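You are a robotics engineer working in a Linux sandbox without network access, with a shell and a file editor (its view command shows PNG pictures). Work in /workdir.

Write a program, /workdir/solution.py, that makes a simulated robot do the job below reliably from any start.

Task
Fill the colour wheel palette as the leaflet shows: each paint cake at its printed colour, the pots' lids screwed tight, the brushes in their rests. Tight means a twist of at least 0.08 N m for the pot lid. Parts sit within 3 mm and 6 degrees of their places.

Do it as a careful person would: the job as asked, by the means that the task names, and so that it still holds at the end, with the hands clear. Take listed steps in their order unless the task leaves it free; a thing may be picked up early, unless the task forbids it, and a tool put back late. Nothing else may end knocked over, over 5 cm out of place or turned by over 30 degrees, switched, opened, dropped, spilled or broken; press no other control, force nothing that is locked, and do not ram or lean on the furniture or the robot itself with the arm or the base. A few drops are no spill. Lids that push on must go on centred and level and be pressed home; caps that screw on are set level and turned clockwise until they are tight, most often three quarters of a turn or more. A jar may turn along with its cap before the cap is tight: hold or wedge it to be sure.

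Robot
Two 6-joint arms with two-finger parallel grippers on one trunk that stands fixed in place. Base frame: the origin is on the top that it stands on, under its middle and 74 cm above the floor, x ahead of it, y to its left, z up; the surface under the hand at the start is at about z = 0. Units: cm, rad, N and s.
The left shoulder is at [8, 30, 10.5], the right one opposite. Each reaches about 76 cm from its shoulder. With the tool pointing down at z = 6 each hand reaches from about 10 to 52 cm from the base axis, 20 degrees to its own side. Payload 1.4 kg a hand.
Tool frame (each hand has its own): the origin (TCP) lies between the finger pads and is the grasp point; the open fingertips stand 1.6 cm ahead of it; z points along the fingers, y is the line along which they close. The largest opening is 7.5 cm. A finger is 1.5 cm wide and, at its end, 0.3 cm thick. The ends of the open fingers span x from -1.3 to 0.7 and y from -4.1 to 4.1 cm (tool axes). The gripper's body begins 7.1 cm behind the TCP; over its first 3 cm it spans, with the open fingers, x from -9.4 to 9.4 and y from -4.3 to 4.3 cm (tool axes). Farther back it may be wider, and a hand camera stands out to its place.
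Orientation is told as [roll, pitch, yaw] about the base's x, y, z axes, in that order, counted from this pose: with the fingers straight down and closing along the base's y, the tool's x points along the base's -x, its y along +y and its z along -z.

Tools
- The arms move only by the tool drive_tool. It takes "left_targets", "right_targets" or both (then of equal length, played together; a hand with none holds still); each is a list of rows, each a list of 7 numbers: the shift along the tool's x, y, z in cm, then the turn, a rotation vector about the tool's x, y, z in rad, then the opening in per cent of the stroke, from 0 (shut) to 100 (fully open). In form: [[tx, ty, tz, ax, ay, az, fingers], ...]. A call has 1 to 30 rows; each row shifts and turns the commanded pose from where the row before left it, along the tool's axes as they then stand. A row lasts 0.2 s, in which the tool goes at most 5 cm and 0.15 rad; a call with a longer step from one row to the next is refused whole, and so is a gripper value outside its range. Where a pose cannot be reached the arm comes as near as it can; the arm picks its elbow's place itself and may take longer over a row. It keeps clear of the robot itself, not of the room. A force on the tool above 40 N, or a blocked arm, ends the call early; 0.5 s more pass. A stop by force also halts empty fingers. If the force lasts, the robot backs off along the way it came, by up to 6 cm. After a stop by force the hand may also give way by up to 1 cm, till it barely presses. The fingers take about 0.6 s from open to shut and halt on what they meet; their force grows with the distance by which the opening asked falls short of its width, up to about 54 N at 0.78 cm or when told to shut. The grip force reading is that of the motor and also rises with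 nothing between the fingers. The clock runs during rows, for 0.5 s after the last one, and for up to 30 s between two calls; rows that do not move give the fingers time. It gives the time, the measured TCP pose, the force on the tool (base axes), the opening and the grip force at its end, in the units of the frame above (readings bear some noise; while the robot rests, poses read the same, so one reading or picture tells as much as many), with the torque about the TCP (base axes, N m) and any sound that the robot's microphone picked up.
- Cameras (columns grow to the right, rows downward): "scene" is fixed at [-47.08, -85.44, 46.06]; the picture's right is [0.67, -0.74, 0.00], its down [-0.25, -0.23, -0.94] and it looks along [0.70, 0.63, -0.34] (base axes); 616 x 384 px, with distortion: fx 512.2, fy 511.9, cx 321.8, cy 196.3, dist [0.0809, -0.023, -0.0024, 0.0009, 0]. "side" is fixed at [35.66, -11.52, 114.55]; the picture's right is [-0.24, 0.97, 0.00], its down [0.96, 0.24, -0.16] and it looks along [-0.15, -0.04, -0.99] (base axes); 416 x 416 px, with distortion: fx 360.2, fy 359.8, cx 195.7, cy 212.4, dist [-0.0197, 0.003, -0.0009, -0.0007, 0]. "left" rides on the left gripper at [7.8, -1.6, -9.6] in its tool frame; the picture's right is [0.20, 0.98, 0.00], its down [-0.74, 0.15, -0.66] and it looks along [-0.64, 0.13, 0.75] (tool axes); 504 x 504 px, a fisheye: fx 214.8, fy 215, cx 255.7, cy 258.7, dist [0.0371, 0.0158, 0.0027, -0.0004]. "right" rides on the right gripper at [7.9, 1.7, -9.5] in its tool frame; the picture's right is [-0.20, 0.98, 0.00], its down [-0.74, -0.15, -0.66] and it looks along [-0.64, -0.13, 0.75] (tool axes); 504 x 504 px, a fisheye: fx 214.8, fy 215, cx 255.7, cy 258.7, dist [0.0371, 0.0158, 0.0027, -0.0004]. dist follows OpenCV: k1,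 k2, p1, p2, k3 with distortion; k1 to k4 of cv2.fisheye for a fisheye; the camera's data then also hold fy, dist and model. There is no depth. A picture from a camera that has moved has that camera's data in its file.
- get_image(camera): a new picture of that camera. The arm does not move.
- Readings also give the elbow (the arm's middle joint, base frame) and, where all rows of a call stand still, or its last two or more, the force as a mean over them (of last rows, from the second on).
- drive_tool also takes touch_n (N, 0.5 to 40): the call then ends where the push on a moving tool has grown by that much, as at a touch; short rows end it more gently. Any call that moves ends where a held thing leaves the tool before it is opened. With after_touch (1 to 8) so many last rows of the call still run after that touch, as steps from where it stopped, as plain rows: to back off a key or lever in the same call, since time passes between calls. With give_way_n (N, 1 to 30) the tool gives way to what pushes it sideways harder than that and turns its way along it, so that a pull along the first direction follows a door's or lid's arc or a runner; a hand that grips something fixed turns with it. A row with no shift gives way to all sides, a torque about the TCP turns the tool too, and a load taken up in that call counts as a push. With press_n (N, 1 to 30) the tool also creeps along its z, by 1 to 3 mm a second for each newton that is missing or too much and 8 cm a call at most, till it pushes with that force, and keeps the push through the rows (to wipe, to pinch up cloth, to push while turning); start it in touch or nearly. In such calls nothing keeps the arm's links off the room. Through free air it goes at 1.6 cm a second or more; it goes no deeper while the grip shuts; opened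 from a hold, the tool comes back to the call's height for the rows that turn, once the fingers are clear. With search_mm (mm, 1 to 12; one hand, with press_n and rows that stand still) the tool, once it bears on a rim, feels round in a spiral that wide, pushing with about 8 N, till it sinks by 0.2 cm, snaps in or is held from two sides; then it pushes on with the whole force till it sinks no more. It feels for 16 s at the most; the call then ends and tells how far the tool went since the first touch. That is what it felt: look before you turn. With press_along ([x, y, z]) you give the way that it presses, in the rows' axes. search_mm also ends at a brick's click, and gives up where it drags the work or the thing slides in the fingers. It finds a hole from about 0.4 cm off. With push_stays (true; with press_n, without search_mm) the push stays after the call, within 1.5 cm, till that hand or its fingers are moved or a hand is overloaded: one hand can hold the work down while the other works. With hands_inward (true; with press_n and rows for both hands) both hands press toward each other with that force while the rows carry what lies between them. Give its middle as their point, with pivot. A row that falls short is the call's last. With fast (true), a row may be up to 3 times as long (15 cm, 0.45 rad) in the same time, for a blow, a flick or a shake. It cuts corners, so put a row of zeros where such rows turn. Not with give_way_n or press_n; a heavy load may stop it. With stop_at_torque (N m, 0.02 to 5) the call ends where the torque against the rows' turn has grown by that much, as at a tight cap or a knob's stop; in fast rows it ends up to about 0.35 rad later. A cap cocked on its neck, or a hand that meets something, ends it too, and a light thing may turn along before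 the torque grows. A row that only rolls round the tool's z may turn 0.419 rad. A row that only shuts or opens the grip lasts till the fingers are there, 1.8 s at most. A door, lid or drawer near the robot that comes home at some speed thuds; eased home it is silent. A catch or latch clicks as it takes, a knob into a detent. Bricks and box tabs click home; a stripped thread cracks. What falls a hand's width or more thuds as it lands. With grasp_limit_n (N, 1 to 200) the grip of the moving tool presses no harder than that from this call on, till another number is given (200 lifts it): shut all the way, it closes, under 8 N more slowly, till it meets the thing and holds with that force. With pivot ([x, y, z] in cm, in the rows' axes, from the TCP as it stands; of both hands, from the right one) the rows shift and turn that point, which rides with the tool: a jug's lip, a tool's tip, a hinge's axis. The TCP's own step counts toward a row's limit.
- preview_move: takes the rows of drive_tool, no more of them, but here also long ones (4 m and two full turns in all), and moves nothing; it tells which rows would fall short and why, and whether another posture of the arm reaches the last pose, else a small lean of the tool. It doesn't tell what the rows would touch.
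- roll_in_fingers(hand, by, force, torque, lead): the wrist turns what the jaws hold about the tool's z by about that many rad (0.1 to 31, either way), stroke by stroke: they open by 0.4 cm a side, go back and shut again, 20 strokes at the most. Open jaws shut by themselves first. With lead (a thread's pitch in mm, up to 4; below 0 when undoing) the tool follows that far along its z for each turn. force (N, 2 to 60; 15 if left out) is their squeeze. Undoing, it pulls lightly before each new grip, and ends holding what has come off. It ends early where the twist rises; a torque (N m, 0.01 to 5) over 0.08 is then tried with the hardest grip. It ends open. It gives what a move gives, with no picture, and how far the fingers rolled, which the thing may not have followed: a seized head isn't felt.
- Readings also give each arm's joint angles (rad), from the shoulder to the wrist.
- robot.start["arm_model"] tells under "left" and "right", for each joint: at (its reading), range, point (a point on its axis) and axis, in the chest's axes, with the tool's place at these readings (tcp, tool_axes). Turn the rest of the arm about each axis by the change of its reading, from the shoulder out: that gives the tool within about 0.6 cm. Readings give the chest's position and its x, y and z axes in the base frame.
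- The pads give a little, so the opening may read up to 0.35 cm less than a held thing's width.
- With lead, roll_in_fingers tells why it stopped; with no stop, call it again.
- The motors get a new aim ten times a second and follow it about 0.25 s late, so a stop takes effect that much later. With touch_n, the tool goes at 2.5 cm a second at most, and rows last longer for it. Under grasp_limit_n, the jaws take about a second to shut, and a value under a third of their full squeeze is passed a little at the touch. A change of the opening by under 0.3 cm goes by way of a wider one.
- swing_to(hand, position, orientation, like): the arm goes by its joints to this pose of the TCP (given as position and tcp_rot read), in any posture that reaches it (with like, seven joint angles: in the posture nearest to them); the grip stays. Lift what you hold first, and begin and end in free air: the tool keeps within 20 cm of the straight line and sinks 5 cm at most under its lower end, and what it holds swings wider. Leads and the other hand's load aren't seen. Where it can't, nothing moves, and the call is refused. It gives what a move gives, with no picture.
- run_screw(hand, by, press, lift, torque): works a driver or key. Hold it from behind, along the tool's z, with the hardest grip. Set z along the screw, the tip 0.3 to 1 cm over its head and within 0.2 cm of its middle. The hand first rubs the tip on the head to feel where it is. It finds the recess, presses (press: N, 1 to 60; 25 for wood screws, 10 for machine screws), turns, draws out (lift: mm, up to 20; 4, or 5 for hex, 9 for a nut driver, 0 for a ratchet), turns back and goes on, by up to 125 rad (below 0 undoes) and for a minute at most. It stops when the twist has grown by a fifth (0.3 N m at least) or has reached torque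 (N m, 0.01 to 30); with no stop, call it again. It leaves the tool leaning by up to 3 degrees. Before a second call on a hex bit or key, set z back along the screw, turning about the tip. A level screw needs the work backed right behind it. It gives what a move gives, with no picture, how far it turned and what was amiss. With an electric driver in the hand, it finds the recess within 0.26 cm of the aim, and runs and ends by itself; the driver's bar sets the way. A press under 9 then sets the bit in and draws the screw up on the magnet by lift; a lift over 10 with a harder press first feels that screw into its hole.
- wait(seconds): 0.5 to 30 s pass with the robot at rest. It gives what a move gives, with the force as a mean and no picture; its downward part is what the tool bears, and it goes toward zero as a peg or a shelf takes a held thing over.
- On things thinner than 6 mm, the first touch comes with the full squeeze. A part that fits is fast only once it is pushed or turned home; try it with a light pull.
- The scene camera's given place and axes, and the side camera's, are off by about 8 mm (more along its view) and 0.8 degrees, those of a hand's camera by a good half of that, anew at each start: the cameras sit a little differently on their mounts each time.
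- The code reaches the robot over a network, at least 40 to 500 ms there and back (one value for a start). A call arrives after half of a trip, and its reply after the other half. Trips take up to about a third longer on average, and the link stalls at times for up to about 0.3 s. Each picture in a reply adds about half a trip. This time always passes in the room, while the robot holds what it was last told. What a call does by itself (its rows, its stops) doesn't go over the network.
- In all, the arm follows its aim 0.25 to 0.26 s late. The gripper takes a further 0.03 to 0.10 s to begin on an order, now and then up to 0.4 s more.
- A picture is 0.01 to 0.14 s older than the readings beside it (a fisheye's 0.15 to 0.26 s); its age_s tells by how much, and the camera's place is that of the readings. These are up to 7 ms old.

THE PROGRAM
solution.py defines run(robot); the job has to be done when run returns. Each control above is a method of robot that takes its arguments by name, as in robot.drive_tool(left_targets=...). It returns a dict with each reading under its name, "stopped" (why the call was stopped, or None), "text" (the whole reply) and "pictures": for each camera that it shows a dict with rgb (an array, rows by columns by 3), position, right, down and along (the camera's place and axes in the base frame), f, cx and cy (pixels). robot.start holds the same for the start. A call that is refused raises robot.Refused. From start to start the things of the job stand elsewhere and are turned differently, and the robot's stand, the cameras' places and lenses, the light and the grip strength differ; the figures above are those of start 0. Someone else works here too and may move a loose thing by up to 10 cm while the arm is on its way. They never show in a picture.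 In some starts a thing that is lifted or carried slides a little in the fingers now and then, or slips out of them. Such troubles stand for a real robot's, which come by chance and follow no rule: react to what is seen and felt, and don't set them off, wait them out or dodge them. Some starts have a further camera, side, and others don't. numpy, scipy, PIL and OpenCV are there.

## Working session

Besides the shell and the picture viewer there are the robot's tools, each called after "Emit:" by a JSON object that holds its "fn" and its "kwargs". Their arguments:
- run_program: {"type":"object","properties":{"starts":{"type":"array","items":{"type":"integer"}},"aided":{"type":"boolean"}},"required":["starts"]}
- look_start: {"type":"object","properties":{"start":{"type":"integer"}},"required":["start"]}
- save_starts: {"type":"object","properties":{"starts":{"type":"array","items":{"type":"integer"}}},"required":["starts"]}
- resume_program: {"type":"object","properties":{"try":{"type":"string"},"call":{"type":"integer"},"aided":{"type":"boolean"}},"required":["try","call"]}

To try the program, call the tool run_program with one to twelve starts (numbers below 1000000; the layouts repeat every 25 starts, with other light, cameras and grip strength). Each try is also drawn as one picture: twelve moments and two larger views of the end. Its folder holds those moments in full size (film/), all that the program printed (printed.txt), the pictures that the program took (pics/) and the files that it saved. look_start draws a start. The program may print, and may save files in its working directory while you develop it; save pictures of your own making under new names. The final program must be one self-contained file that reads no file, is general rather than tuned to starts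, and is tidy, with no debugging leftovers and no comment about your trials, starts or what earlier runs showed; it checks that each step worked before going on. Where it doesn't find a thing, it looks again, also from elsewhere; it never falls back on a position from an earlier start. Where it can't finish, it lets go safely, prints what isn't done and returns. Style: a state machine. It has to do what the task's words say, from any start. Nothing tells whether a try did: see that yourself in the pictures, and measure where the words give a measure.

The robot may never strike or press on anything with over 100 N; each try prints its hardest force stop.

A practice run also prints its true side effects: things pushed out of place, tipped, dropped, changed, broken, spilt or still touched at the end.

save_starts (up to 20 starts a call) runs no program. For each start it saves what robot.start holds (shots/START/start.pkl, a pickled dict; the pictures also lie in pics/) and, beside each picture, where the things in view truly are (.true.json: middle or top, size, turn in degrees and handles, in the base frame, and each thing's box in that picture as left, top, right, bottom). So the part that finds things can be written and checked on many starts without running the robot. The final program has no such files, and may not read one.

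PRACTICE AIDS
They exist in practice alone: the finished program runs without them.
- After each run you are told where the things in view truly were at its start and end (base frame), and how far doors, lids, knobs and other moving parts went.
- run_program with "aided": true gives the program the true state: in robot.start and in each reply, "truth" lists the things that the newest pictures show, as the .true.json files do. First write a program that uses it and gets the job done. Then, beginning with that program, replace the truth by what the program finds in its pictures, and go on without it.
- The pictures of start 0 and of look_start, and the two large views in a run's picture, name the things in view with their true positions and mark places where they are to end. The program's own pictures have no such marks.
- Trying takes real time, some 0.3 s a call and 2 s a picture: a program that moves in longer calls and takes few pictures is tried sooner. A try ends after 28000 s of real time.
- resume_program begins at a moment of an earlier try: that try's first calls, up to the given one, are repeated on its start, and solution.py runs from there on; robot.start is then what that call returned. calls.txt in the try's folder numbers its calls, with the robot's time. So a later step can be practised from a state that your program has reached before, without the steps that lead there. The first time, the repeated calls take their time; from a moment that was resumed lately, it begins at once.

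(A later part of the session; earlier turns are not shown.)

View /workdir/v/a.png

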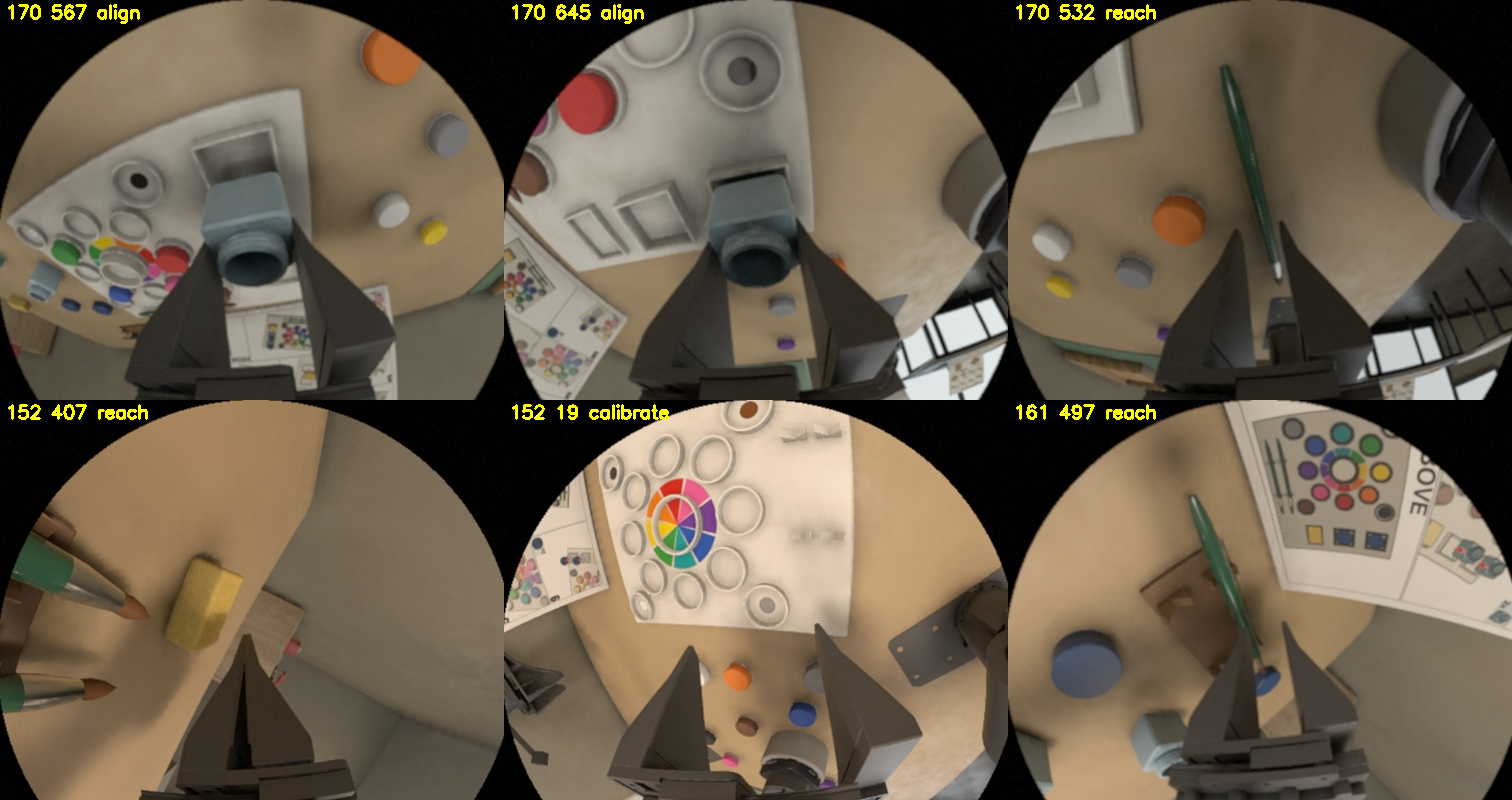

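```bash
cd /workdir && ls && wc -l src/* && cat build.sh && ls runs | tail -30
```

```text
build.sh
dev
pics
runs
shots
solution.py
src
start0
v
   101 src/a_head.py
   162 src/b_shapes.py
   170 src/c_models.py
   209 src/d_vision.py
   142 src/e_kinematics.py
   173 src/f_paths.py
   217 src/g_arm.py
   103 src/h_finding.py
   213 src/i_parts.py
   150 src/i_z_fallen.py
    91 src/j_scene.py
   198 src/k_plans.py
   698 src/m_job.py
  2627 total
#!/bin/sh
cd /workdir; cat src/[a-z]_*.py > solution.py
[ "$1" = dev ] && cat dev/hooks.py >> solution.py
python -c "import ast;ast.parse(open('/workdir/solution.py').read())"; wc -l solution.py
017_start115
017_start116
017_start117
017_start118
017_start121
017_start122
017_start123
017_start124
017_start131
018_start125
018_start127
018_start128
018_start134
018_start136
018_start140
018_start144
018_start147
018_start148
019_start150
019_start151
019_start152
019_start155
019_start156
019_start159
019_start161
019_start162
019_start165
019_start166
019_start168
019_start170
```

```bash
cd /workdir && cat src/m_job.py
```

```text
# ------------------------------------------------------------------ the job

GRIP_FORCE, LID_FORCE = 38.0, 28.0
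TIGHT_TWIST, THREAD_TURN, THREAD_DEPTH = 0.25, 3 * math.pi, 0.45
FEELERS = (0.0, 0.15, -0.15, 0.3, -0.3)
DRAG_DEPTH, AWKWARD, MOST_DRAGS = 1.2, 14.0, 5
MOST_SETBACKS, MOST_TROUBLES, MOST_STEPS, MOST_LOOKS = 14, 90, 1200, 24


class Job:
    """A state machine: each state does one step, checks it and gives the next state."""

    def __init__(self, robot):
        self.robot = robot
        self.arms = {side: Arm(robot, side) for side in SIDES}
        self.outlooks = {side: outlooks(side) for side in SIDES}
        self.scene = Scene()
        self.arm = self.arms["right"]
        self.views, self.sightings, self.moves, self.witnesses = [], [], [], []
        self.part = self.spot = self.move = self.posture = self.taken = None
        self.palette = self.points = self.unseen = self.missed = self.stage = None
        self.looks = self.troubles = self.steps = self.misses = self.mishaps = self.inspections = 0
        self.palette_lost = False

    def run(self):
        state = self.find_palette
        while state is not None and self.troubles < MOST_TROUBLES + 10:
            self.steps += 1
            try:
                state = state()
            except (Setback, self.robot.Refused, ValueError, LookupError) as trouble:
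                print("%s: %s" % (self.part.name if self.part else "looking round", trouble))
                self.troubles += 1 if self.part else 6
                self.mishaps += 1
                if self.part:
                    self.part.setbacks += 1
                state = self.recover
        if self.arm.kind is not None:
            self.let_go()
        undone = [part.name for part in self.scene.parts if not part.seated]
        print("not done: " + ", ".join(undone) if undone else "the palette is filled")

    def worn_out(self):
        return self.troubles >= MOST_TROUBLES or self.steps >= MOST_STEPS

    # -- helpers

    def other(self, arm):
        return next(other for other in self.arms.values() if other is not arm)

    def obstacles(self, arm, without=None, more=()):
        """What the arm has to keep clear of; an arm that is not at work is taken as parked."""
        other = self.other(arm)
        joints = other.joints if arm is self.arm else self.parking(other)
        return Solids(self.scene.furniture() + KEEP_OUTS + self.scene.things(without)
                      + other.body().solids(joints) + list(more))

    def parking(self, arm):
        outward = -SIDES[arm.side]
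        postures = np.array([solve_joints(pose(about(2, swing) @ (17.0, 0, 14.0), about(2, swing) @ TOOL_DOWN))
                             for swing in outward * np.array([1.0, 0.7, 0.4, 0.1, -0.2, -0.5])])
        gaps = arm.body().clearance(postures, Solids(self.scene.furniture()[len(FIXTURES):]))
        return postures[np.argmax(np.minimum(gaps, 1.5))]

    def use(self, arm):
        """Put an arm to work, with the other one parked."""
        if arm is not self.arm:
            self.go(self.parking(self.arm))
            self.arm = arm

    def go(self, joints):
        self.posture = joints
        self.arm.travel(joints, self.obstacles(self.arm))

    def look_from(self, arm, joints):
        self.use(arm)
        if arm.kind is None:
            arm.open_to(FULL_OPENING)
        self.go(joints)
        return arm.look()

    def clear_outlooks(self, arm):
        joints = self.outlooks[arm.side]
        gaps = Body(arm.linkage, FULL_OPENING).clearance(joints, self.obstacles(arm, more=[LOW_THINGS]))
        return joints[(gaps > 1.8) & (arm.linkage.dislike(joints) < 0.5)]

    def look_at(self, points, before=()):
        """Take a sharp picture of some points, from another side than the pictures before; the palette may show too."""
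        choices = []
        for arm in self.arms.values() if self.arm.kind is None else [self.arm]:
            joints = self.clear_outlooks(arm)
            marks = carry(self.scene.palette, PALETTE.lines[::30, 0])
            sharp, marked = [np.interp(sharpness(arm.linkage, joints, some), (0.06, limit), (1.0, 0.0)).mean(1)
                             for some, limit in ((points, 0.18), (marks, 0.3))]
            rays = unit((arm.linkage.tool(joints) @ arm.linkage.mount)[:, :3, 3] - points.mean(0))
            apart = np.min([np.ones(len(rays))] + [norm(rays - unit(eye - points.mean(0))) for eye in before], 0)
            gains = sharp * apart * (0.3 + np.minimum(marked, 0.4)) / (6 + abs(joints - arm.joints).max(1))
            choices.append((gains.max() * (1.0 if arm is self.arm else 0.5), arm, joints[gains.argmax()]))
        return self.look_from(*max(choices, key=lambda choice: choice[0])[1:])

    def look_over(self, points, wanted):
        """Take the picture that shows most of what is wanted of some points; also gives how well each shows."""
        choices = []
        for arm in self.arms.values():
            joints = self.clear_outlooks(arm)
            seen = np.interp(sharpness(arm.linkage, joints, points), (0.1, 0.15, 0.18), (1.0, 0.7, 0.0))
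            gains = seen @ wanted / (3 + abs(joints - arm.joints).max(1)) * (1.0 if arm is self.arm else 0.4)
            choices.append((gains.max(), arm, joints[gains.argmax()], seen[gains.argmax()]))
        _, arm, joints, seen = max(choices, key=lambda choice: choice[0])
        return self.look_from(arm, joints), seen

    def arm_solids(self):
        other = self.other(self.arm)
        return other.body().solids(other.joints) + self.arm.body().solids(self.arm.joints)[:len(Body.UPPER)]

    def observe(self, view):
        """Note the loose parts in a picture, and which bits of the table it shows well."""
        self.scene.observe(view, self.arm_solids())
        hiding = Solids(self.scene.furniture() + self.arm_solids())
        around = self.points[:, None] + outline(3.0, 3.0, 3.0, 2.5)[0] + 2 * UP
        shown = view.shows(around, 0.4).all(1) & ~hiding.hide(view.eye, self.points)
        self.unseen[shown] *= np.interp(grain(view.eye, self.points[shown]), (0.1, 0.15, 0.2), (0.06, 0.15, 1.0))

    def see_palette(self, view, load=()):
        """The palette's pose as this very picture shows it, or None."""
        def blockers(place):
            return Solids(self.scene.seated(palette=place) + FIXTURES + list(load))

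        fit = follow_palette(view, self.scene.palette, blockers(self.scene.palette))
        if fit is None:
            return None
        if norm(between(self.scene.palette, fit.place)[:3]) > 0.5:
            fit = fit_shape(view, PALETTE, fit.place, PALETTE_SLACK, blockers(fit.place), 3.0)
        self.scene.palette = level(fit.place, 0.0)
        return fit.place

    def witness(self, view, load=()):
        """Keep a picture of the palette, seen in the palette's own frame."""
        place = self.see_palette(view, load)
        if place is not None:
            self.witnesses.append(view.moved(inv(place)))
        return place

    # -- states: getting to know the table

    def find_palette(self):
        self.stage = self.find_palette
        for radius, pitch in ((24.0, 0.2), (19.0, 0.05), (25.0, 0.45)):
            for swing in (0.5, 0.15, 0.85, -0.3):
                tool = pose(about(2, swing) @ (radius, 0, 15.0), about(2, swing) @ about(1, -pitch) @ TOOL_DOWN)
                self.views.append(self.look_from(self.arm, solve_joints(tool)))
                fit = search_palette(self.views[-1])
                if fit is not None:
                    self.scene.palette = level(fit.place, 0.0)
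                    return self.calibrate
        raise Setback("the palette is nowhere to be seen")

    def calibrate(self):
        """Learn one arm's errors from pictures of the palette in several postures."""
        self.stage = self.calibrate
        arm = self.arms["left" if self.arms["right"].calibrated else "right"]
        joints = self.clear_outlooks(arm)
        points = carry(self.scene.palette, PALETTE.lines[::12, 0])
        seen = (sharpness(arm.linkage, joints, points) < 0.2).mean(1)
        joints = joints[np.argsort(-seen)[:min(150, max(30, (seen > 0.6).sum()))]]
        linkages, tried, good = {side: arm.linkage for side, arm in self.arms.items()}, [], []
        while len(good) < 5:
            if len(tried) > 14:
                raise Setback("the %s camera does not make out the palette" % arm.side)
            apart = norm((joints[:, None] - np.array(tried or [arm.joints])) * (1, 1, 1, 1, 1, 0.4)).min(1)
            tried.append(joints[np.argmax(apart * bool(tried) - 0.25 * abs(joints - arm.joints).max(1))])
            self.views.append(self.look_from(arm, tried[-1]))
            fit = follow_palette(self.views[-1], self.scene.palette)
            if fit is not None:
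                good.append(self.views[-1])
                self.sightings.append(Sighting(self.views[-1], fit.place))
                _, self.scene.palette = calibrate(linkages, self.sightings, self.scene.palette, self.moves)
        for view in good:
            view.aim(arm.linkage)
        arm.linkage.lens = find_lens(good, arm.linkage.lens)
        arm.calibrated = True
        _, self.scene.palette = explain(linkages, self.sightings, self.scene.palette, self.moves)
        for view in self.views:
            view.aim(linkages[view.side])
        return self.find_leaflet if arm.side == "right" else self.take_stock

    def find_leaflet(self):
        """Find the leaflet, which the arms must not touch."""
        self.stage = self.find_leaflet
        for farthest in (4.0, 14.0, 14.0, 14.0):
            self.scene.leaflet = search_leaflet(self.views, self.scene.palette, farthest)
            if self.scene.leaflet is not None:
                break
            joints = self.clear_outlooks(self.arm)
            points = carry(behind_palette(self.scene.palette) @ flat(0, 5.0), LEAFLET.lines[::6, 0]) * (1, 1, 0.3)
            seen = (sharpness(self.arm.linkage, joints, points) < 0.35).mean(1)
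            fresh = np.min([norm(joints - view.joints) for view in self.views], 0) > 0.5
            self.views.append(self.look_from(self.arm, joints[np.argmax(seen * fresh)]))
        return self.calibrate

    def take_stock(self):
        self.stage = self.choose_part
        self.points, self.missed = self.scene.table_points(), self.scene.palette[:3, 3]
        self.unseen = np.exp(-(norm(self.points - self.scene.palette[:3, 3]) / 45.0) ** 2)
        self.unseen[carry(inv(self.scene.wall()), self.points)[:, 1] < -80] *= 0.02
        for view in self.views:
            self.observe(view)
        return self.choose_part

    def search(self):
        """Take one more look at the table, where least has been seen of it."""
        self.looks += 1
        view, seen = self.look_over(self.points, self.unseen)
        self.unseen *= 1 - 0.6 * seen
        self.observe(view)
        return self.choose_part

    def miss_near(self, point):
        """Something is not where it was: the table round there has to be looked over again."""
        self.unseen = np.maximum(self.unseen, 3 * np.exp(-(norm(self.points - point) / 13.0) ** 2))
        self.looks, self.missed = min(self.looks, 12), point

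    # -- states: finding a part that fell

    def hunt(self, view):
        """Make a picture ready for the search; all other parts are taken as known."""
        scene, kind, place = self.scene, self.part.kind, self.witness(view)
        things = scene.seated() + [item for spot in scene.whereabouts().values() for item in spot.solids()]
        stand = [] if scene.stand is None else BRUSH_STAND.solids_at(scene.stand)
        view = view if place is None else view.moved(scene.palette @ inv(place))
        return Hunt(view, kind, kind.colours[self.part.name], Solids(PALETTE.solids_at(scene.palette) + stand + things),
                    Solids(scene.surroundings() + things + self.arm_solids()))

    def seek(self):
        """Look outward from where a part was last known; what may be it is looked at from other sides too."""
        part, suspects, self.witnesses = self.part, [], []
        points = np.r_[self.points, spread_round(self.scene.palette, x=(16, 4), y=(12, 4))[:, :3, 3] + 2 * UP]
        wanted = np.exp(-(norm(points - part.lost) / 9) ** 2) + 0.05 * np.exp(-(norm(points - part.lost) / 30) ** 2)
        for _ in range(8):
            view, seen = self.look_over(points, wanted)
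            wanted *= 1 - 0.8 * seen
            for suspect in self.hunt(view).suspects(part.lost)[:2]:
                middle = carry(suspect.place, part.kind.middle)
                known = [other for other in suspects if norm(carry(other.place, part.kind.middle) - middle) < 2.5]
                if suspect.score > max([0.3] + [other.score + 0.25 for other in known]):
                    suspects.append(self.confirm(suspect, view))
                    if suspect.score > 0.7:
                        return self.take_note(suspect.place)
        best = max(suspects, key=lambda suspect: suspect.score, default=None)
        if best is not None and best.score > 0.35:
            return self.take_note(best.place)
        self.miss_near(part.lost)
        part.lost, part.turned, part.setbacks = None, 0.0, part.setbacks + 3
        raise Setback("it is nowhere to be found")

    def confirm(self, suspect, view):
        eyes, kind = [view.eye], self.part.kind
        while len(eyes) < 3 and suspect.score > 0.3:
            hunt = self.hunt(self.look_at(carry(suspect.place, kind.hull[::5]), eyes))
            eyes.append(hunt.view.eye)
            if hunt.table is not None:
                suspect.add(hunt, carry(suspect.place, kind.middle))
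        return suspect

    def take_note(self, place):
        """A lost part is found: in its own place, standing on the table, or lying in some other way."""
        scene, part, kind = self.scene, self.part, self.part.kind
        spot = Spot(kind, place, np.array(kind.colours[part.name]), 0.05, True)
        others = scene.whereabouts().values()
        scene.spots = [other for other in scene.spots if other in others or not other.overlaps(spot)]
        part.lost, seat = None, scene.palette @ part.seat
        home = norm((place - seat)[:2, 3]) < 1.0 and (kind is BRUSH or tilt_of(place) < 0.3)
        if home and kind is not LID:
            fit, askew, _ = self.examine(part)
            part.seated = askew is None and fit.share > 0.55
            if part.seated:
                return self.choose_part
        elif place[2, 3] < kind.floor + 0.45 and (kind is BRUSH or tilt_of(place) < 0.13):
            spot.place, spot.fallen = level(place, kind.floor), kind is BRUSH
        scene.spots.append(spot)
        if home and part.turned:
            self.spot, spot.place = spot, seat
            self.move.source = seat @ self.move.turn
            return self.reach
        part.turned = 0.0
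        return self.choose_part

    # -- states: one part after another

    def choose_part(self):
        self.part = None
< truncated lines 294-394 >
...shifted(self.scene.palette, (move.source - self.scene.palette @ self.part.seat)[:3, 3] * (1, 1, 0))
            return self.screw
        self.scene.cleared.append(self.spot.middle)
        arm.rise(hover_for_pick(kind) - 0.6)
        return self.carry

    def carry(self):
        arm, move = self.arm, self.move
        if arm.holds():
            tool = self.scene.palette @ self.part.seat @ move.turn @ inv(arm.hold) if move.final else move.goal @ move.grip
            self.go(arm.linkage.joints(shifted(tool, hover_for_put(arm.kind) * UP)))
        if not arm.holds():
            raise Setback("it slipped out of the fingers")
        return self.align if move.final else self.set_down

    def rethink(self):
        """Choose anew how to put the part, as it now sits in the fingers; or put it aside for a better grip."""
        arm, move, part = self.arm, self.move, self.part
        hand = Hand(arm, arm.kind, self.obstacles(arm)).holding(move)
        costs = hand.seat_costs(self.scene.palette, part)[0]
        hopeful = self.mishaps < 3 and self.misses < len(FEELERS) and not self.worn_out()
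        move.final = costs.min() < np.inf and hopeful and not self.spot.astray
        if move.final:
            move.grip, move.turn = inv(arm.hold), arm.kind.turns[costs.argmin()]
            return self.carry
        places = free_places(self.scene, self.spot, [arm.tool[:3, 3], arm.linkage.base[:3, 3]], 16)
        if arm.kind is BRUSH and not self.spot.fallen and self.mishaps < 5:
            places = [self.spot.place]
        for hand in (hand, Hand(arm, arm.kind, hand.solids)) * (self.mishaps < 7):
            costs = np.array([hand.put_costs(place) + 0.1 * k for k, place in enumerate(places)])
            if np.isfinite(costs).any():
                k, grip, way = np.unravel_index(costs.argmin(), costs.shape)
                move.goal, move.grip = places[k] @ arm.kind.turns[way], hand.grips[grip]
                return self.carry
        place = arm.tool @ arm.hold
        move.goal = shifted(place, -self.scene.fall(carry(place, arm.kind.hull)) * UP)
        return self.set_down

    def see_load(self, view):
        """See how the part sits in the fingers; tells whether it is made out there."""
        fit, swung = fit_held(view, self.arm.kind, self.taken, self.move.way)
        if fit.share > 0.45:
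            self.arm.hold = inv(view.tool) @ fit.place
            if swung or norm(between(self.taken, self.arm.hold)[:3]) > 0.6:
                self.taken = self.arm.hold
        return fit.share > 0.45

    def align(self):
        """Bring the part just over its place, by pictures that show both.

        After a miss it feels for the place along the line of sight, which a picture tells worst.
        """
        arm, kind = self.arm, self.arm.kind
        for attempt in range(8):
            view = arm.look()
            if not self.see_load(view):
                self.mishaps += 1
                raise Setback("it is not to be made out between the fingers")
            place = view.tool @ arm.hold
            self.palette = self.see_palette(view, kind.shape.solids_at(place))
            if self.palette is None:
                self.palette_lost = True
                raise Setback("the palette is not to be made out")
            if (abs(between(inv(self.move.grip), arm.hold)) > (0.9, 0.9, 0.55, 0.2, 0.2, 0.2)).any():
                return self.rethink
            aside = unit((view.eye - place[:3, 3]) * (1, 1, 0)) * FEELERS[self.misses]
            over = shifted(self.palette @ self.part.seat @ self.move.turn, (kind.rim + 0.3) * UP + aside)
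            joints = arm.linkage.joints(over @ inv(arm.hold))
            if arm.linkage.room(joints) < 0.02:
                raise Setback("its place is out of reach")
            over = shifted(over, -self.sinking(joints, 0.33)[1] * (1, 1, 0))
            off = between(over, place)
            if norm(off[:2]) > 2.0:
                return self.rethink
            miss = norm(off[:2]) + 0.6 * abs(off[5]) * kind.twist
            ease = 0.01 * attempt + 0.06 * max(attempt - 5, 0)
            if miss < 0.085 + ease and abs(off[2]) < 0.24 + ease / 2 and norm(off[3:5]) < 0.05 + 0.4 * ease:
                return self.insert
            if abs(off[2]) > 0.4 or norm(off[3:]) > 0.06:
                arm.creep([joints])
            arm.settle(over, arm.hold, 0.06, kind.twist)
        raise Setback("it does not come to rest over its place")

    def sinking(self, joints, depth):
        """Joints for lowering the held part by the shoulder alone, and the shift that the part makes."""
        linkage, shoulder = self.arm.linkage, np.eye(6)[1]
        rate = ((linkage.tool(joints + 0.01 * shoulder) - linkage.tool(joints)) @ self.arm.hold)[:3, 3] / 0.01
        return joints - shoulder * depth / rate[2], -rate * depth / rate[2]

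    def insert(self):
        """Let the part down into its place, and feel whether it went in."""
        arm, kind = self.arm, self.arm.kind
        seat = self.palette @ self.part.seat

        def height():
            return (inv(seat) @ arm.tool @ arm.hold)[2, 3]

        for depth in (0.6, 0.9):
            arm.creep([self.sinking(arm.joints, height() - kind.rim + depth)[0]], 0.4, False)
            if height() < kind.rim - 0.4:
                break
        else:
            self.misses += 1
            if self.misses == len(FEELERS):
                raise Setback("it does not go into its place")
            arm.rise(1.0)
            return self.align
        if kind is LID:
            return self.screw
        if height() > 0.3:
            arm.creep(arm.line(arm.joints, (seat - arm.tool @ arm.hold)[:3, 3] - 0.05 * UP), 0.4, False)
        return self.release

    def let_go(self):
        arm = self.arm
        kind, arm.kind = arm.kind, None
        arm.spread(arm.opening + PUT_ROOM + 0.15)
        arm.rise(hover_for_pick(kind))

    def release(self):
        self.let_go()
        self.part.seated, self.witnesses = True, []
        return self.check

    def set_down(self):
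        """Put the part on a free place of the table."""
        arm, kind, goal = self.arm, self.arm.kind, self.move.goal
        self.see_load(arm.look())
        above = arm.linkage.joints(shifted(goal @ inv(arm.hold), 0.8 * UP))
        if arm.linkage.room(above) < 0 or self.mishaps > 4:
            above = arm.joints
        lowest = carry(np.array([arm.linkage.tool(above) @ arm.hold, goal]), kind.hull)[..., 2].min(1)
        if self.mishaps < 9:
            arm.creep([above] + arm.line(above, (lowest[1] - lowest[0] - 0.15) * UP), 0.6, False)
        place = arm.tool @ arm.hold
        if kind is BRUSH or tilt_of(place) < 0.6 and lowest[1] < 0.5:
            self.spot.place = flat(*place[:2, 3], goal[2, 3] * (kind is BRUSH), yaw_of(goal))
            self.spot.fallen = abs(self.spot.place[2, 3] - kind.usual) > 0.3
            self.scene.spots.append(self.spot)
        else:
            self.part.lost, self.part.setbacks = place[:3, 3], self.part.setbacks + 1
        self.let_go()
        return self.choose_part

    def examine(self, part):
        """Fit a part in its place to the pictures of the palette; in doubt, also as it would lie askew."""
        seat = part.seat[:3, 3] + part.kind.height * UP
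        views = [view for view in self.witnesses if view.shows(seat) and grain(view.eye, seat) < 0.16]
        blockers = Solids(self.scene.seated(part, np.eye(4)) + PALETTE.solids * (part.kind is not BRUSH))
        if not views:
            return Fit(part.seat), None, 0
        fit = fit_seated(views, part.kind, part.seat, blockers)
        if fit.merit > 0.53 or len(views) < 2:
            return fit, None, len(views)
        askew = fit_askew(views, part.kind, part.seat, blockers)
        off = between(part.seat, askew.place)
        apart = norm(off[3:5]) > 0.1 or norm(off[:3]) > 0.45
        return fit, askew if apart and askew.merit > max(fit.merit + 0.1, 0.4) else None, len(views)

    def unseat(self, part, askew):
        """Note that a part does not sit in its place; one that has caught on the rim is to be taken up again."""
        part.seated = False
        if askew is None:
            part.lost = carry(self.scene.palette, part.seat[:3, 3])
        else:
            self.scene.spots.append(Spot(part.kind, self.scene.palette @ askew.place,
                                         np.array(part.kind.colours[part.name]), 0.05, True))

    def check(self):
        """See that the part sits in its place; in doubt, look from other sides too."""
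        part, eyes = self.part, []
        for _ in range(4):
            seat = self.scene.palette @ part.seat
            view = self.look_at(carry(seat, part.kind.hull[::5]), eyes) if eyes else self.arm.look()
            eyes.append(view.eye)
            self.witness(view, part.kind.shape.solids_at(seat))
            fit, askew, count = self.examine(part)
            if fit.merit > 0.53 or count >= 2 and (askew is not None or fit.share > 0.55):
                break
        if askew is not None or count >= 2 and fit.share < 0.4:
            self.unseat(part, askew)
            raise Setback("it does not sit in its place")
        for lid in self.scene.parts:
            if lid.under is part:
                lid.seat[:2, 3] = (part.seat + fit.place)[:2, 3] / 2
        for arm in self.arms.values():
            arm.linkage.shunned = []
        return self.choose_part

    def screw(self):
        """Turn the lid clockwise till it takes a firm twist at the end of its thread."""
        part = self.part
        self.arm.shut(LID_FORCE)
        self.turn_lid(-1, 2.2 * THREAD_TURN)
        tight = self.arm.twist >= TIGHT_TWIST
        if tight and part.turned > 0.5 * THREAD_TURN:
            return self.release
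        if tight:
            self.turn_lid(1, part.turned + 1.0)
        part.turned = 0.0
        raise Setback("it jams on the thread" if tight else "it does not take the thread")

    def turn_lid(self, way, most, step=0.1):
        """Turn the lid, stroke by stroke, till it is tight or has gone so far."""
        arm, part, before = self.arm, self.part, self.part.turned
        lid = flat(*(self.palette @ self.part.seat)[:3, 3], yaw_of(arm.tool @ arm.hold))

        def lid_at(steps, above):
            height = max(THREAD_DEPTH * (1 - part.turned / THREAD_TURN), 0.0) + above
            return lid @ pose(height * UP, about(2, way * step * steps))

        def postures(steps, above=-0.2):
            return arm.linkage.joints(lid_at(steps, above) @ inv(arm.hold))

        def roll_to(goal, pace, above=-0.2):
            for _ in range(4):
                here = way * wrapped(yaw_of(arm.tool @ arm.hold) - yaw_of(lid)) / step
                path = postures(np.linspace(here, goal, math.ceil(abs(goal - here) / 2) + 2)[1:], above)
                try:
                    return arm.drive(arm.rows_through(list(path[np.isfinite(path).all(1)]), pace))
                except Setback:
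                    continue

        def take_anew(steps):
            for _ in range(3):
                arm.spread(LID.width + 2.0)
                arm.hold = arm.hold @ flat(0, 0, (inv(arm.hold) @ Arm.TIPS)[2, 3] - LID.tips - 0.05)
                roll_to(steps, 2.5, 0.5)
                roll_to(steps, 1.2, -0.1)
                arm.settle(lid_at(steps, -0.1), arm.hold, 0.35)
                arm.shut(LID_FORCE)
                if arm.holds():
                    return
            raise Setback("it has come off the pot")

        around, raised = postures(np.arange(-25, 26)), postures(np.arange(-25, 26), 0.5)
        gaps = Body(arm.linkage, LID.width + 2.0).clearance(np.nan_to_num(around), self.obstacles(arm))
        free = (arm.linkage.room(around) > 0.08) & (arm.linkage.room(raised) > 0.03) & (gaps > min(0.3, gaps[25] - 0.1))
        first, last = -np.r_[free[24::-1], False].argmin(), np.r_[free[26:], False].argmin()
        if last - first < 4:
            raise Setback("the hand has no room to turn it")
        at = 0
        while abs(part.turned - before) < most:
            if at == last:
                take_anew(first)
                at = first
            stride = min(6, last - at)
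            at, part.turned, twist = at + stride, part.turned - way * stride * step, arm.twist
            roll_to(at, 1.2)
            if way < 0 and (arm.twist >= 1.6 * TIGHT_TWIST or min(twist, arm.twist) >= TIGHT_TWIST):
                break

    def recover(self):
        """Back off from a trouble, and see what is left in the fingers."""
        arm = self.arm
        if self.posture is not None and np.isfinite(self.posture).all():
            arm.linkage.shunned.append(self.posture)
        self.posture = None
        arm.rise(1.0 if arm.holds() else 2.0)
        if arm.kind is not None and not arm.holds():
            arm.kind, self.part.lost = None, arm.tool[:3, 3] * (1, 1, 0)
        if self.palette_lost:
            return self.regain_palette
        if arm.holds():
            return self.rethink
        return self.finish if self.worn_out() else self.stage

    def regain_palette(self):
        """Look for the palette from farther off."""
        self.palette_lost, eyes = False, []
        for _ in range(4):
            view = self.look_at(carry(self.scene.palette @ flat(*WHEEL), outline(9.0, 9.0, 9.0, 4.0)[0]), eyes)
            eyes.append(view.eye)
            if self.see_palette(view) is not None:
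                break
        return self.stage if self.arm.kind is None else self.rethink

    def inspect(self):
        """Look over the whole palette once more, each part from two sides."""
        self.inspections, self.witnesses = self.inspections + 1, []
        arm, parts = self.arm, [part for part in self.scene.parts if part.seated]
        tops = carry(self.scene.palette, [part.seat[:3, 3] + part.kind.height * UP for part in parts])
        wanted, joints = np.ones(len(parts)), self.clear_outlooks(arm)
        seen = np.interp(sharpness(arm.linkage, joints, tops), (0.08, 0.15), (1.0, 0.0))
        for _ in range(4):
            best = np.argmax(seen @ wanted - 0.3 * abs(joints - arm.joints).max(1))
            wanted *= 1 - 0.6 * seen[best]
            self.witness(self.look_from(arm, joints[best]))
            seen[norm((joints - joints[best]) * JOINT_WEIGHTS) < 16] = 0.0
        for part in parts:
            if part.kind is not LID and not any(lid.seated and lid.under is part for lid in parts):
                fit, askew, count = self.examine(part)
                if askew is not None or count >= 2 and fit.share < min(0.35, fit.count / 20):
                    print("%s: it is no longer in its place" % part.name)
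                    self.unseat(part, askew)
        return self.finish if all(part.seated for part in parts) else self.choose_part

    def finish(self):
        self.part, self.stage = None, self.finish
        self.go(self.parking(self.arm))
        return None


def run(robot):
    Job(robot).run()
```

```bash
cd /workdir && sed -n 290,397p src/m_job.py
```

```text
    # -- states: one part after another

    def choose_part(self):
        self.part = None
        if self.worn_out():
            return self.finish
        due = [part for part in self.scene.parts if not part.seated and part.setbacks < MOST_SETBACKS]
        found = self.scene.whereabouts()
        missing = [part for part in due if part not in found]
        due = [part for part in due if part in found and (part.under is None or part.under.seated)]
        if missing and not due and self.looks >= MOST_LOOKS and missing[0].lost is None:
            missing[0].lost = self.missed
        self.part = next((part for part in missing if part.lost is not None), None)
        if self.part is not None:
            return self.seek
        if missing and self.looks < MOST_LOOKS:
            return self.search
        if not due:
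            return self.inspect if self.inspections < 3 and self.scene.seated() else self.finish
        self.part = due[0]
        twins = [found[part] for part in found if part.name == self.part.name]
        plans = []
        for spot in [spot for spot in twins if spot.fallen] or twins:
            hands = [Hand(arm, spot.kind, self.obstacles(arm, spot)) for arm in self.arms.values()]
            move = plan_move(self.scene, hands, self.part, spot, self.arm)
            awkward = move.cost == np.inf if spot.astray else move.cost > AWKWARD - 1.5 * spot.fumbles
            if awkward and spot.kind is not BRUSH and self.part.drags < MOST_DRAGS:
                drag = plan_drag(self.scene, hands, spot)
                move = drag if drag and drag.cost < move.cost + 1.5 * spot.fumbles else move
            plans.append((move, spot))
        self.move, self.spot = min(plans, key=lambda plan: plan[0].cost + 20 * isinstance(plan[0], Drag))
        if self.move.cost == np.inf:
            self.part.setbacks += 4
            raise Setback("no hand can take it to its place")
        return self.reach

    def reach(self):
        """Hover over the part and see exactly where it lies."""
        arm, move, spot = self.move.arm, self.move, self.spot
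        self.use(arm)
        arm.open_to(move.opening)
        self.go(arm.linkage.joints(shifted(move.source @ move.grip, hover_for_pick(spot.kind) * UP)))
        view = arm.look()
        self.observe(view)
        turned = spot.place @ spot.kind.turns
        place = turned[norm((turned - move.source)[:, :3, :3]).sum(1).argmin()]
        if spot.astray:
            fit = fit_fallen(view, spot.kind, spread_round(place, x=(1.2, 0.2), y=(1.2, 0.2), z=(0.6, 0.3)),
                             Solids(self.scene.things(spot)))
        else:
            fit = refit(view, spot.kind, place, Solids(self.scene.things(spot)[len(BRUSH_STAND.solids) * (spot.kind is BRUSH):]))
        if spot not in self.scene.spots or fit.share < 0.5:
            self.scene.spots = [other for other in self.scene.spots if other is not spot]
            if spot.fallen:
                self.part.lost = spot.middle
            else:
                self.miss_near(spot.middle)
            raise Setback("it is no longer where it was seen")
        found = self.scene.whereabouts()
        if all(found[part] is not spot for part in found if part.name == self.part.name):
            return self.choose_part
        spot.place = fit.place if spot.astray else level(fit.place, spot.place[2, 3])
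        if norm(between(move.source, fit.place) * (1, 1, 0, 2, 2, 5)) > 1.5:
            return self.choose_part
        move.source = fit.place
        return self.drag if isinstance(move, Drag) else self.grasp

    def drag(self):
        """Press on the part and draw it along the table; the next look tells how far it has followed."""
        arm, move = self.arm, self.move
        self.part.drags += 1
        over = pose(carry(move.source, move.grip[:3, 3]) + UP, move.tool[:3, :3])
        above = arm.linkage.joints(over)
        if arm.linkage.room(above) < 0:
            raise Setback("it is out of reach")
        arm.creep([above])
        arm.settle(over @ Arm.TIPS, Arm.TIPS, 0.25)
        down = arm.line(arm.joints, -(1.0 + DRAG_DEPTH) * UP)
        arm.creep(down, 0.6, False)
        arm.creep(down[-1:] + arm.line(down[-1], move.shift), 0.7, False)
        arm.rise(3.0)
        self.spot.place, self.spot.fumbles = shifted(self.spot.place, move.shift), 0
        return self.choose_part

    def grasp(self):
        arm, move, kind = self.arm, self.move, self.spot.kind
        tool = move.source @ move.grip
        above = arm.linkage.joints(shifted(tool, (hover_for_pick(kind) - 0.6) * UP))
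        path = [above] + arm.line(above, (0.6 - hover_for_pick(kind)) * UP)
        self.spot.fumbles += 1
        if arm.linkage.room(above) < 0 or not arm.can_follow(path):
            raise Setback("it is out of reach")
        arm.creep(path)
        arm.settle(tool @ Arm.TIPS, Arm.TIPS, 0.15)
        arm.shut(GRIP_FORCE)
        arm.kind, arm.width, arm.hold = kind, move.width, inv(move.grip)
        arm.hold[[0, 2], 3] = (inv(arm.tool) @ move.source)[[0, 2], 3]
        if not arm.holds():
            arm.kind = None
            arm.spread(move.opening)
            raise Setback("the fingers did not get hold of it")
        self.taken, self.misses, self.mishaps, self.spot.fumbles = arm.hold, 0, 0, 0
        self.scene.spots.remove(self.spot)
        if self.part.turned:
            self.palette = shifted(self.scene.palette, (move.source - self.scene.palette @ self.part.seat)[:3, 3] * (1, 1, 0))
            return self.screw
        self.scene.cleared.append(self.spot.middle)
        arm.rise(hover_for_pick(kind) - 0.6)
```

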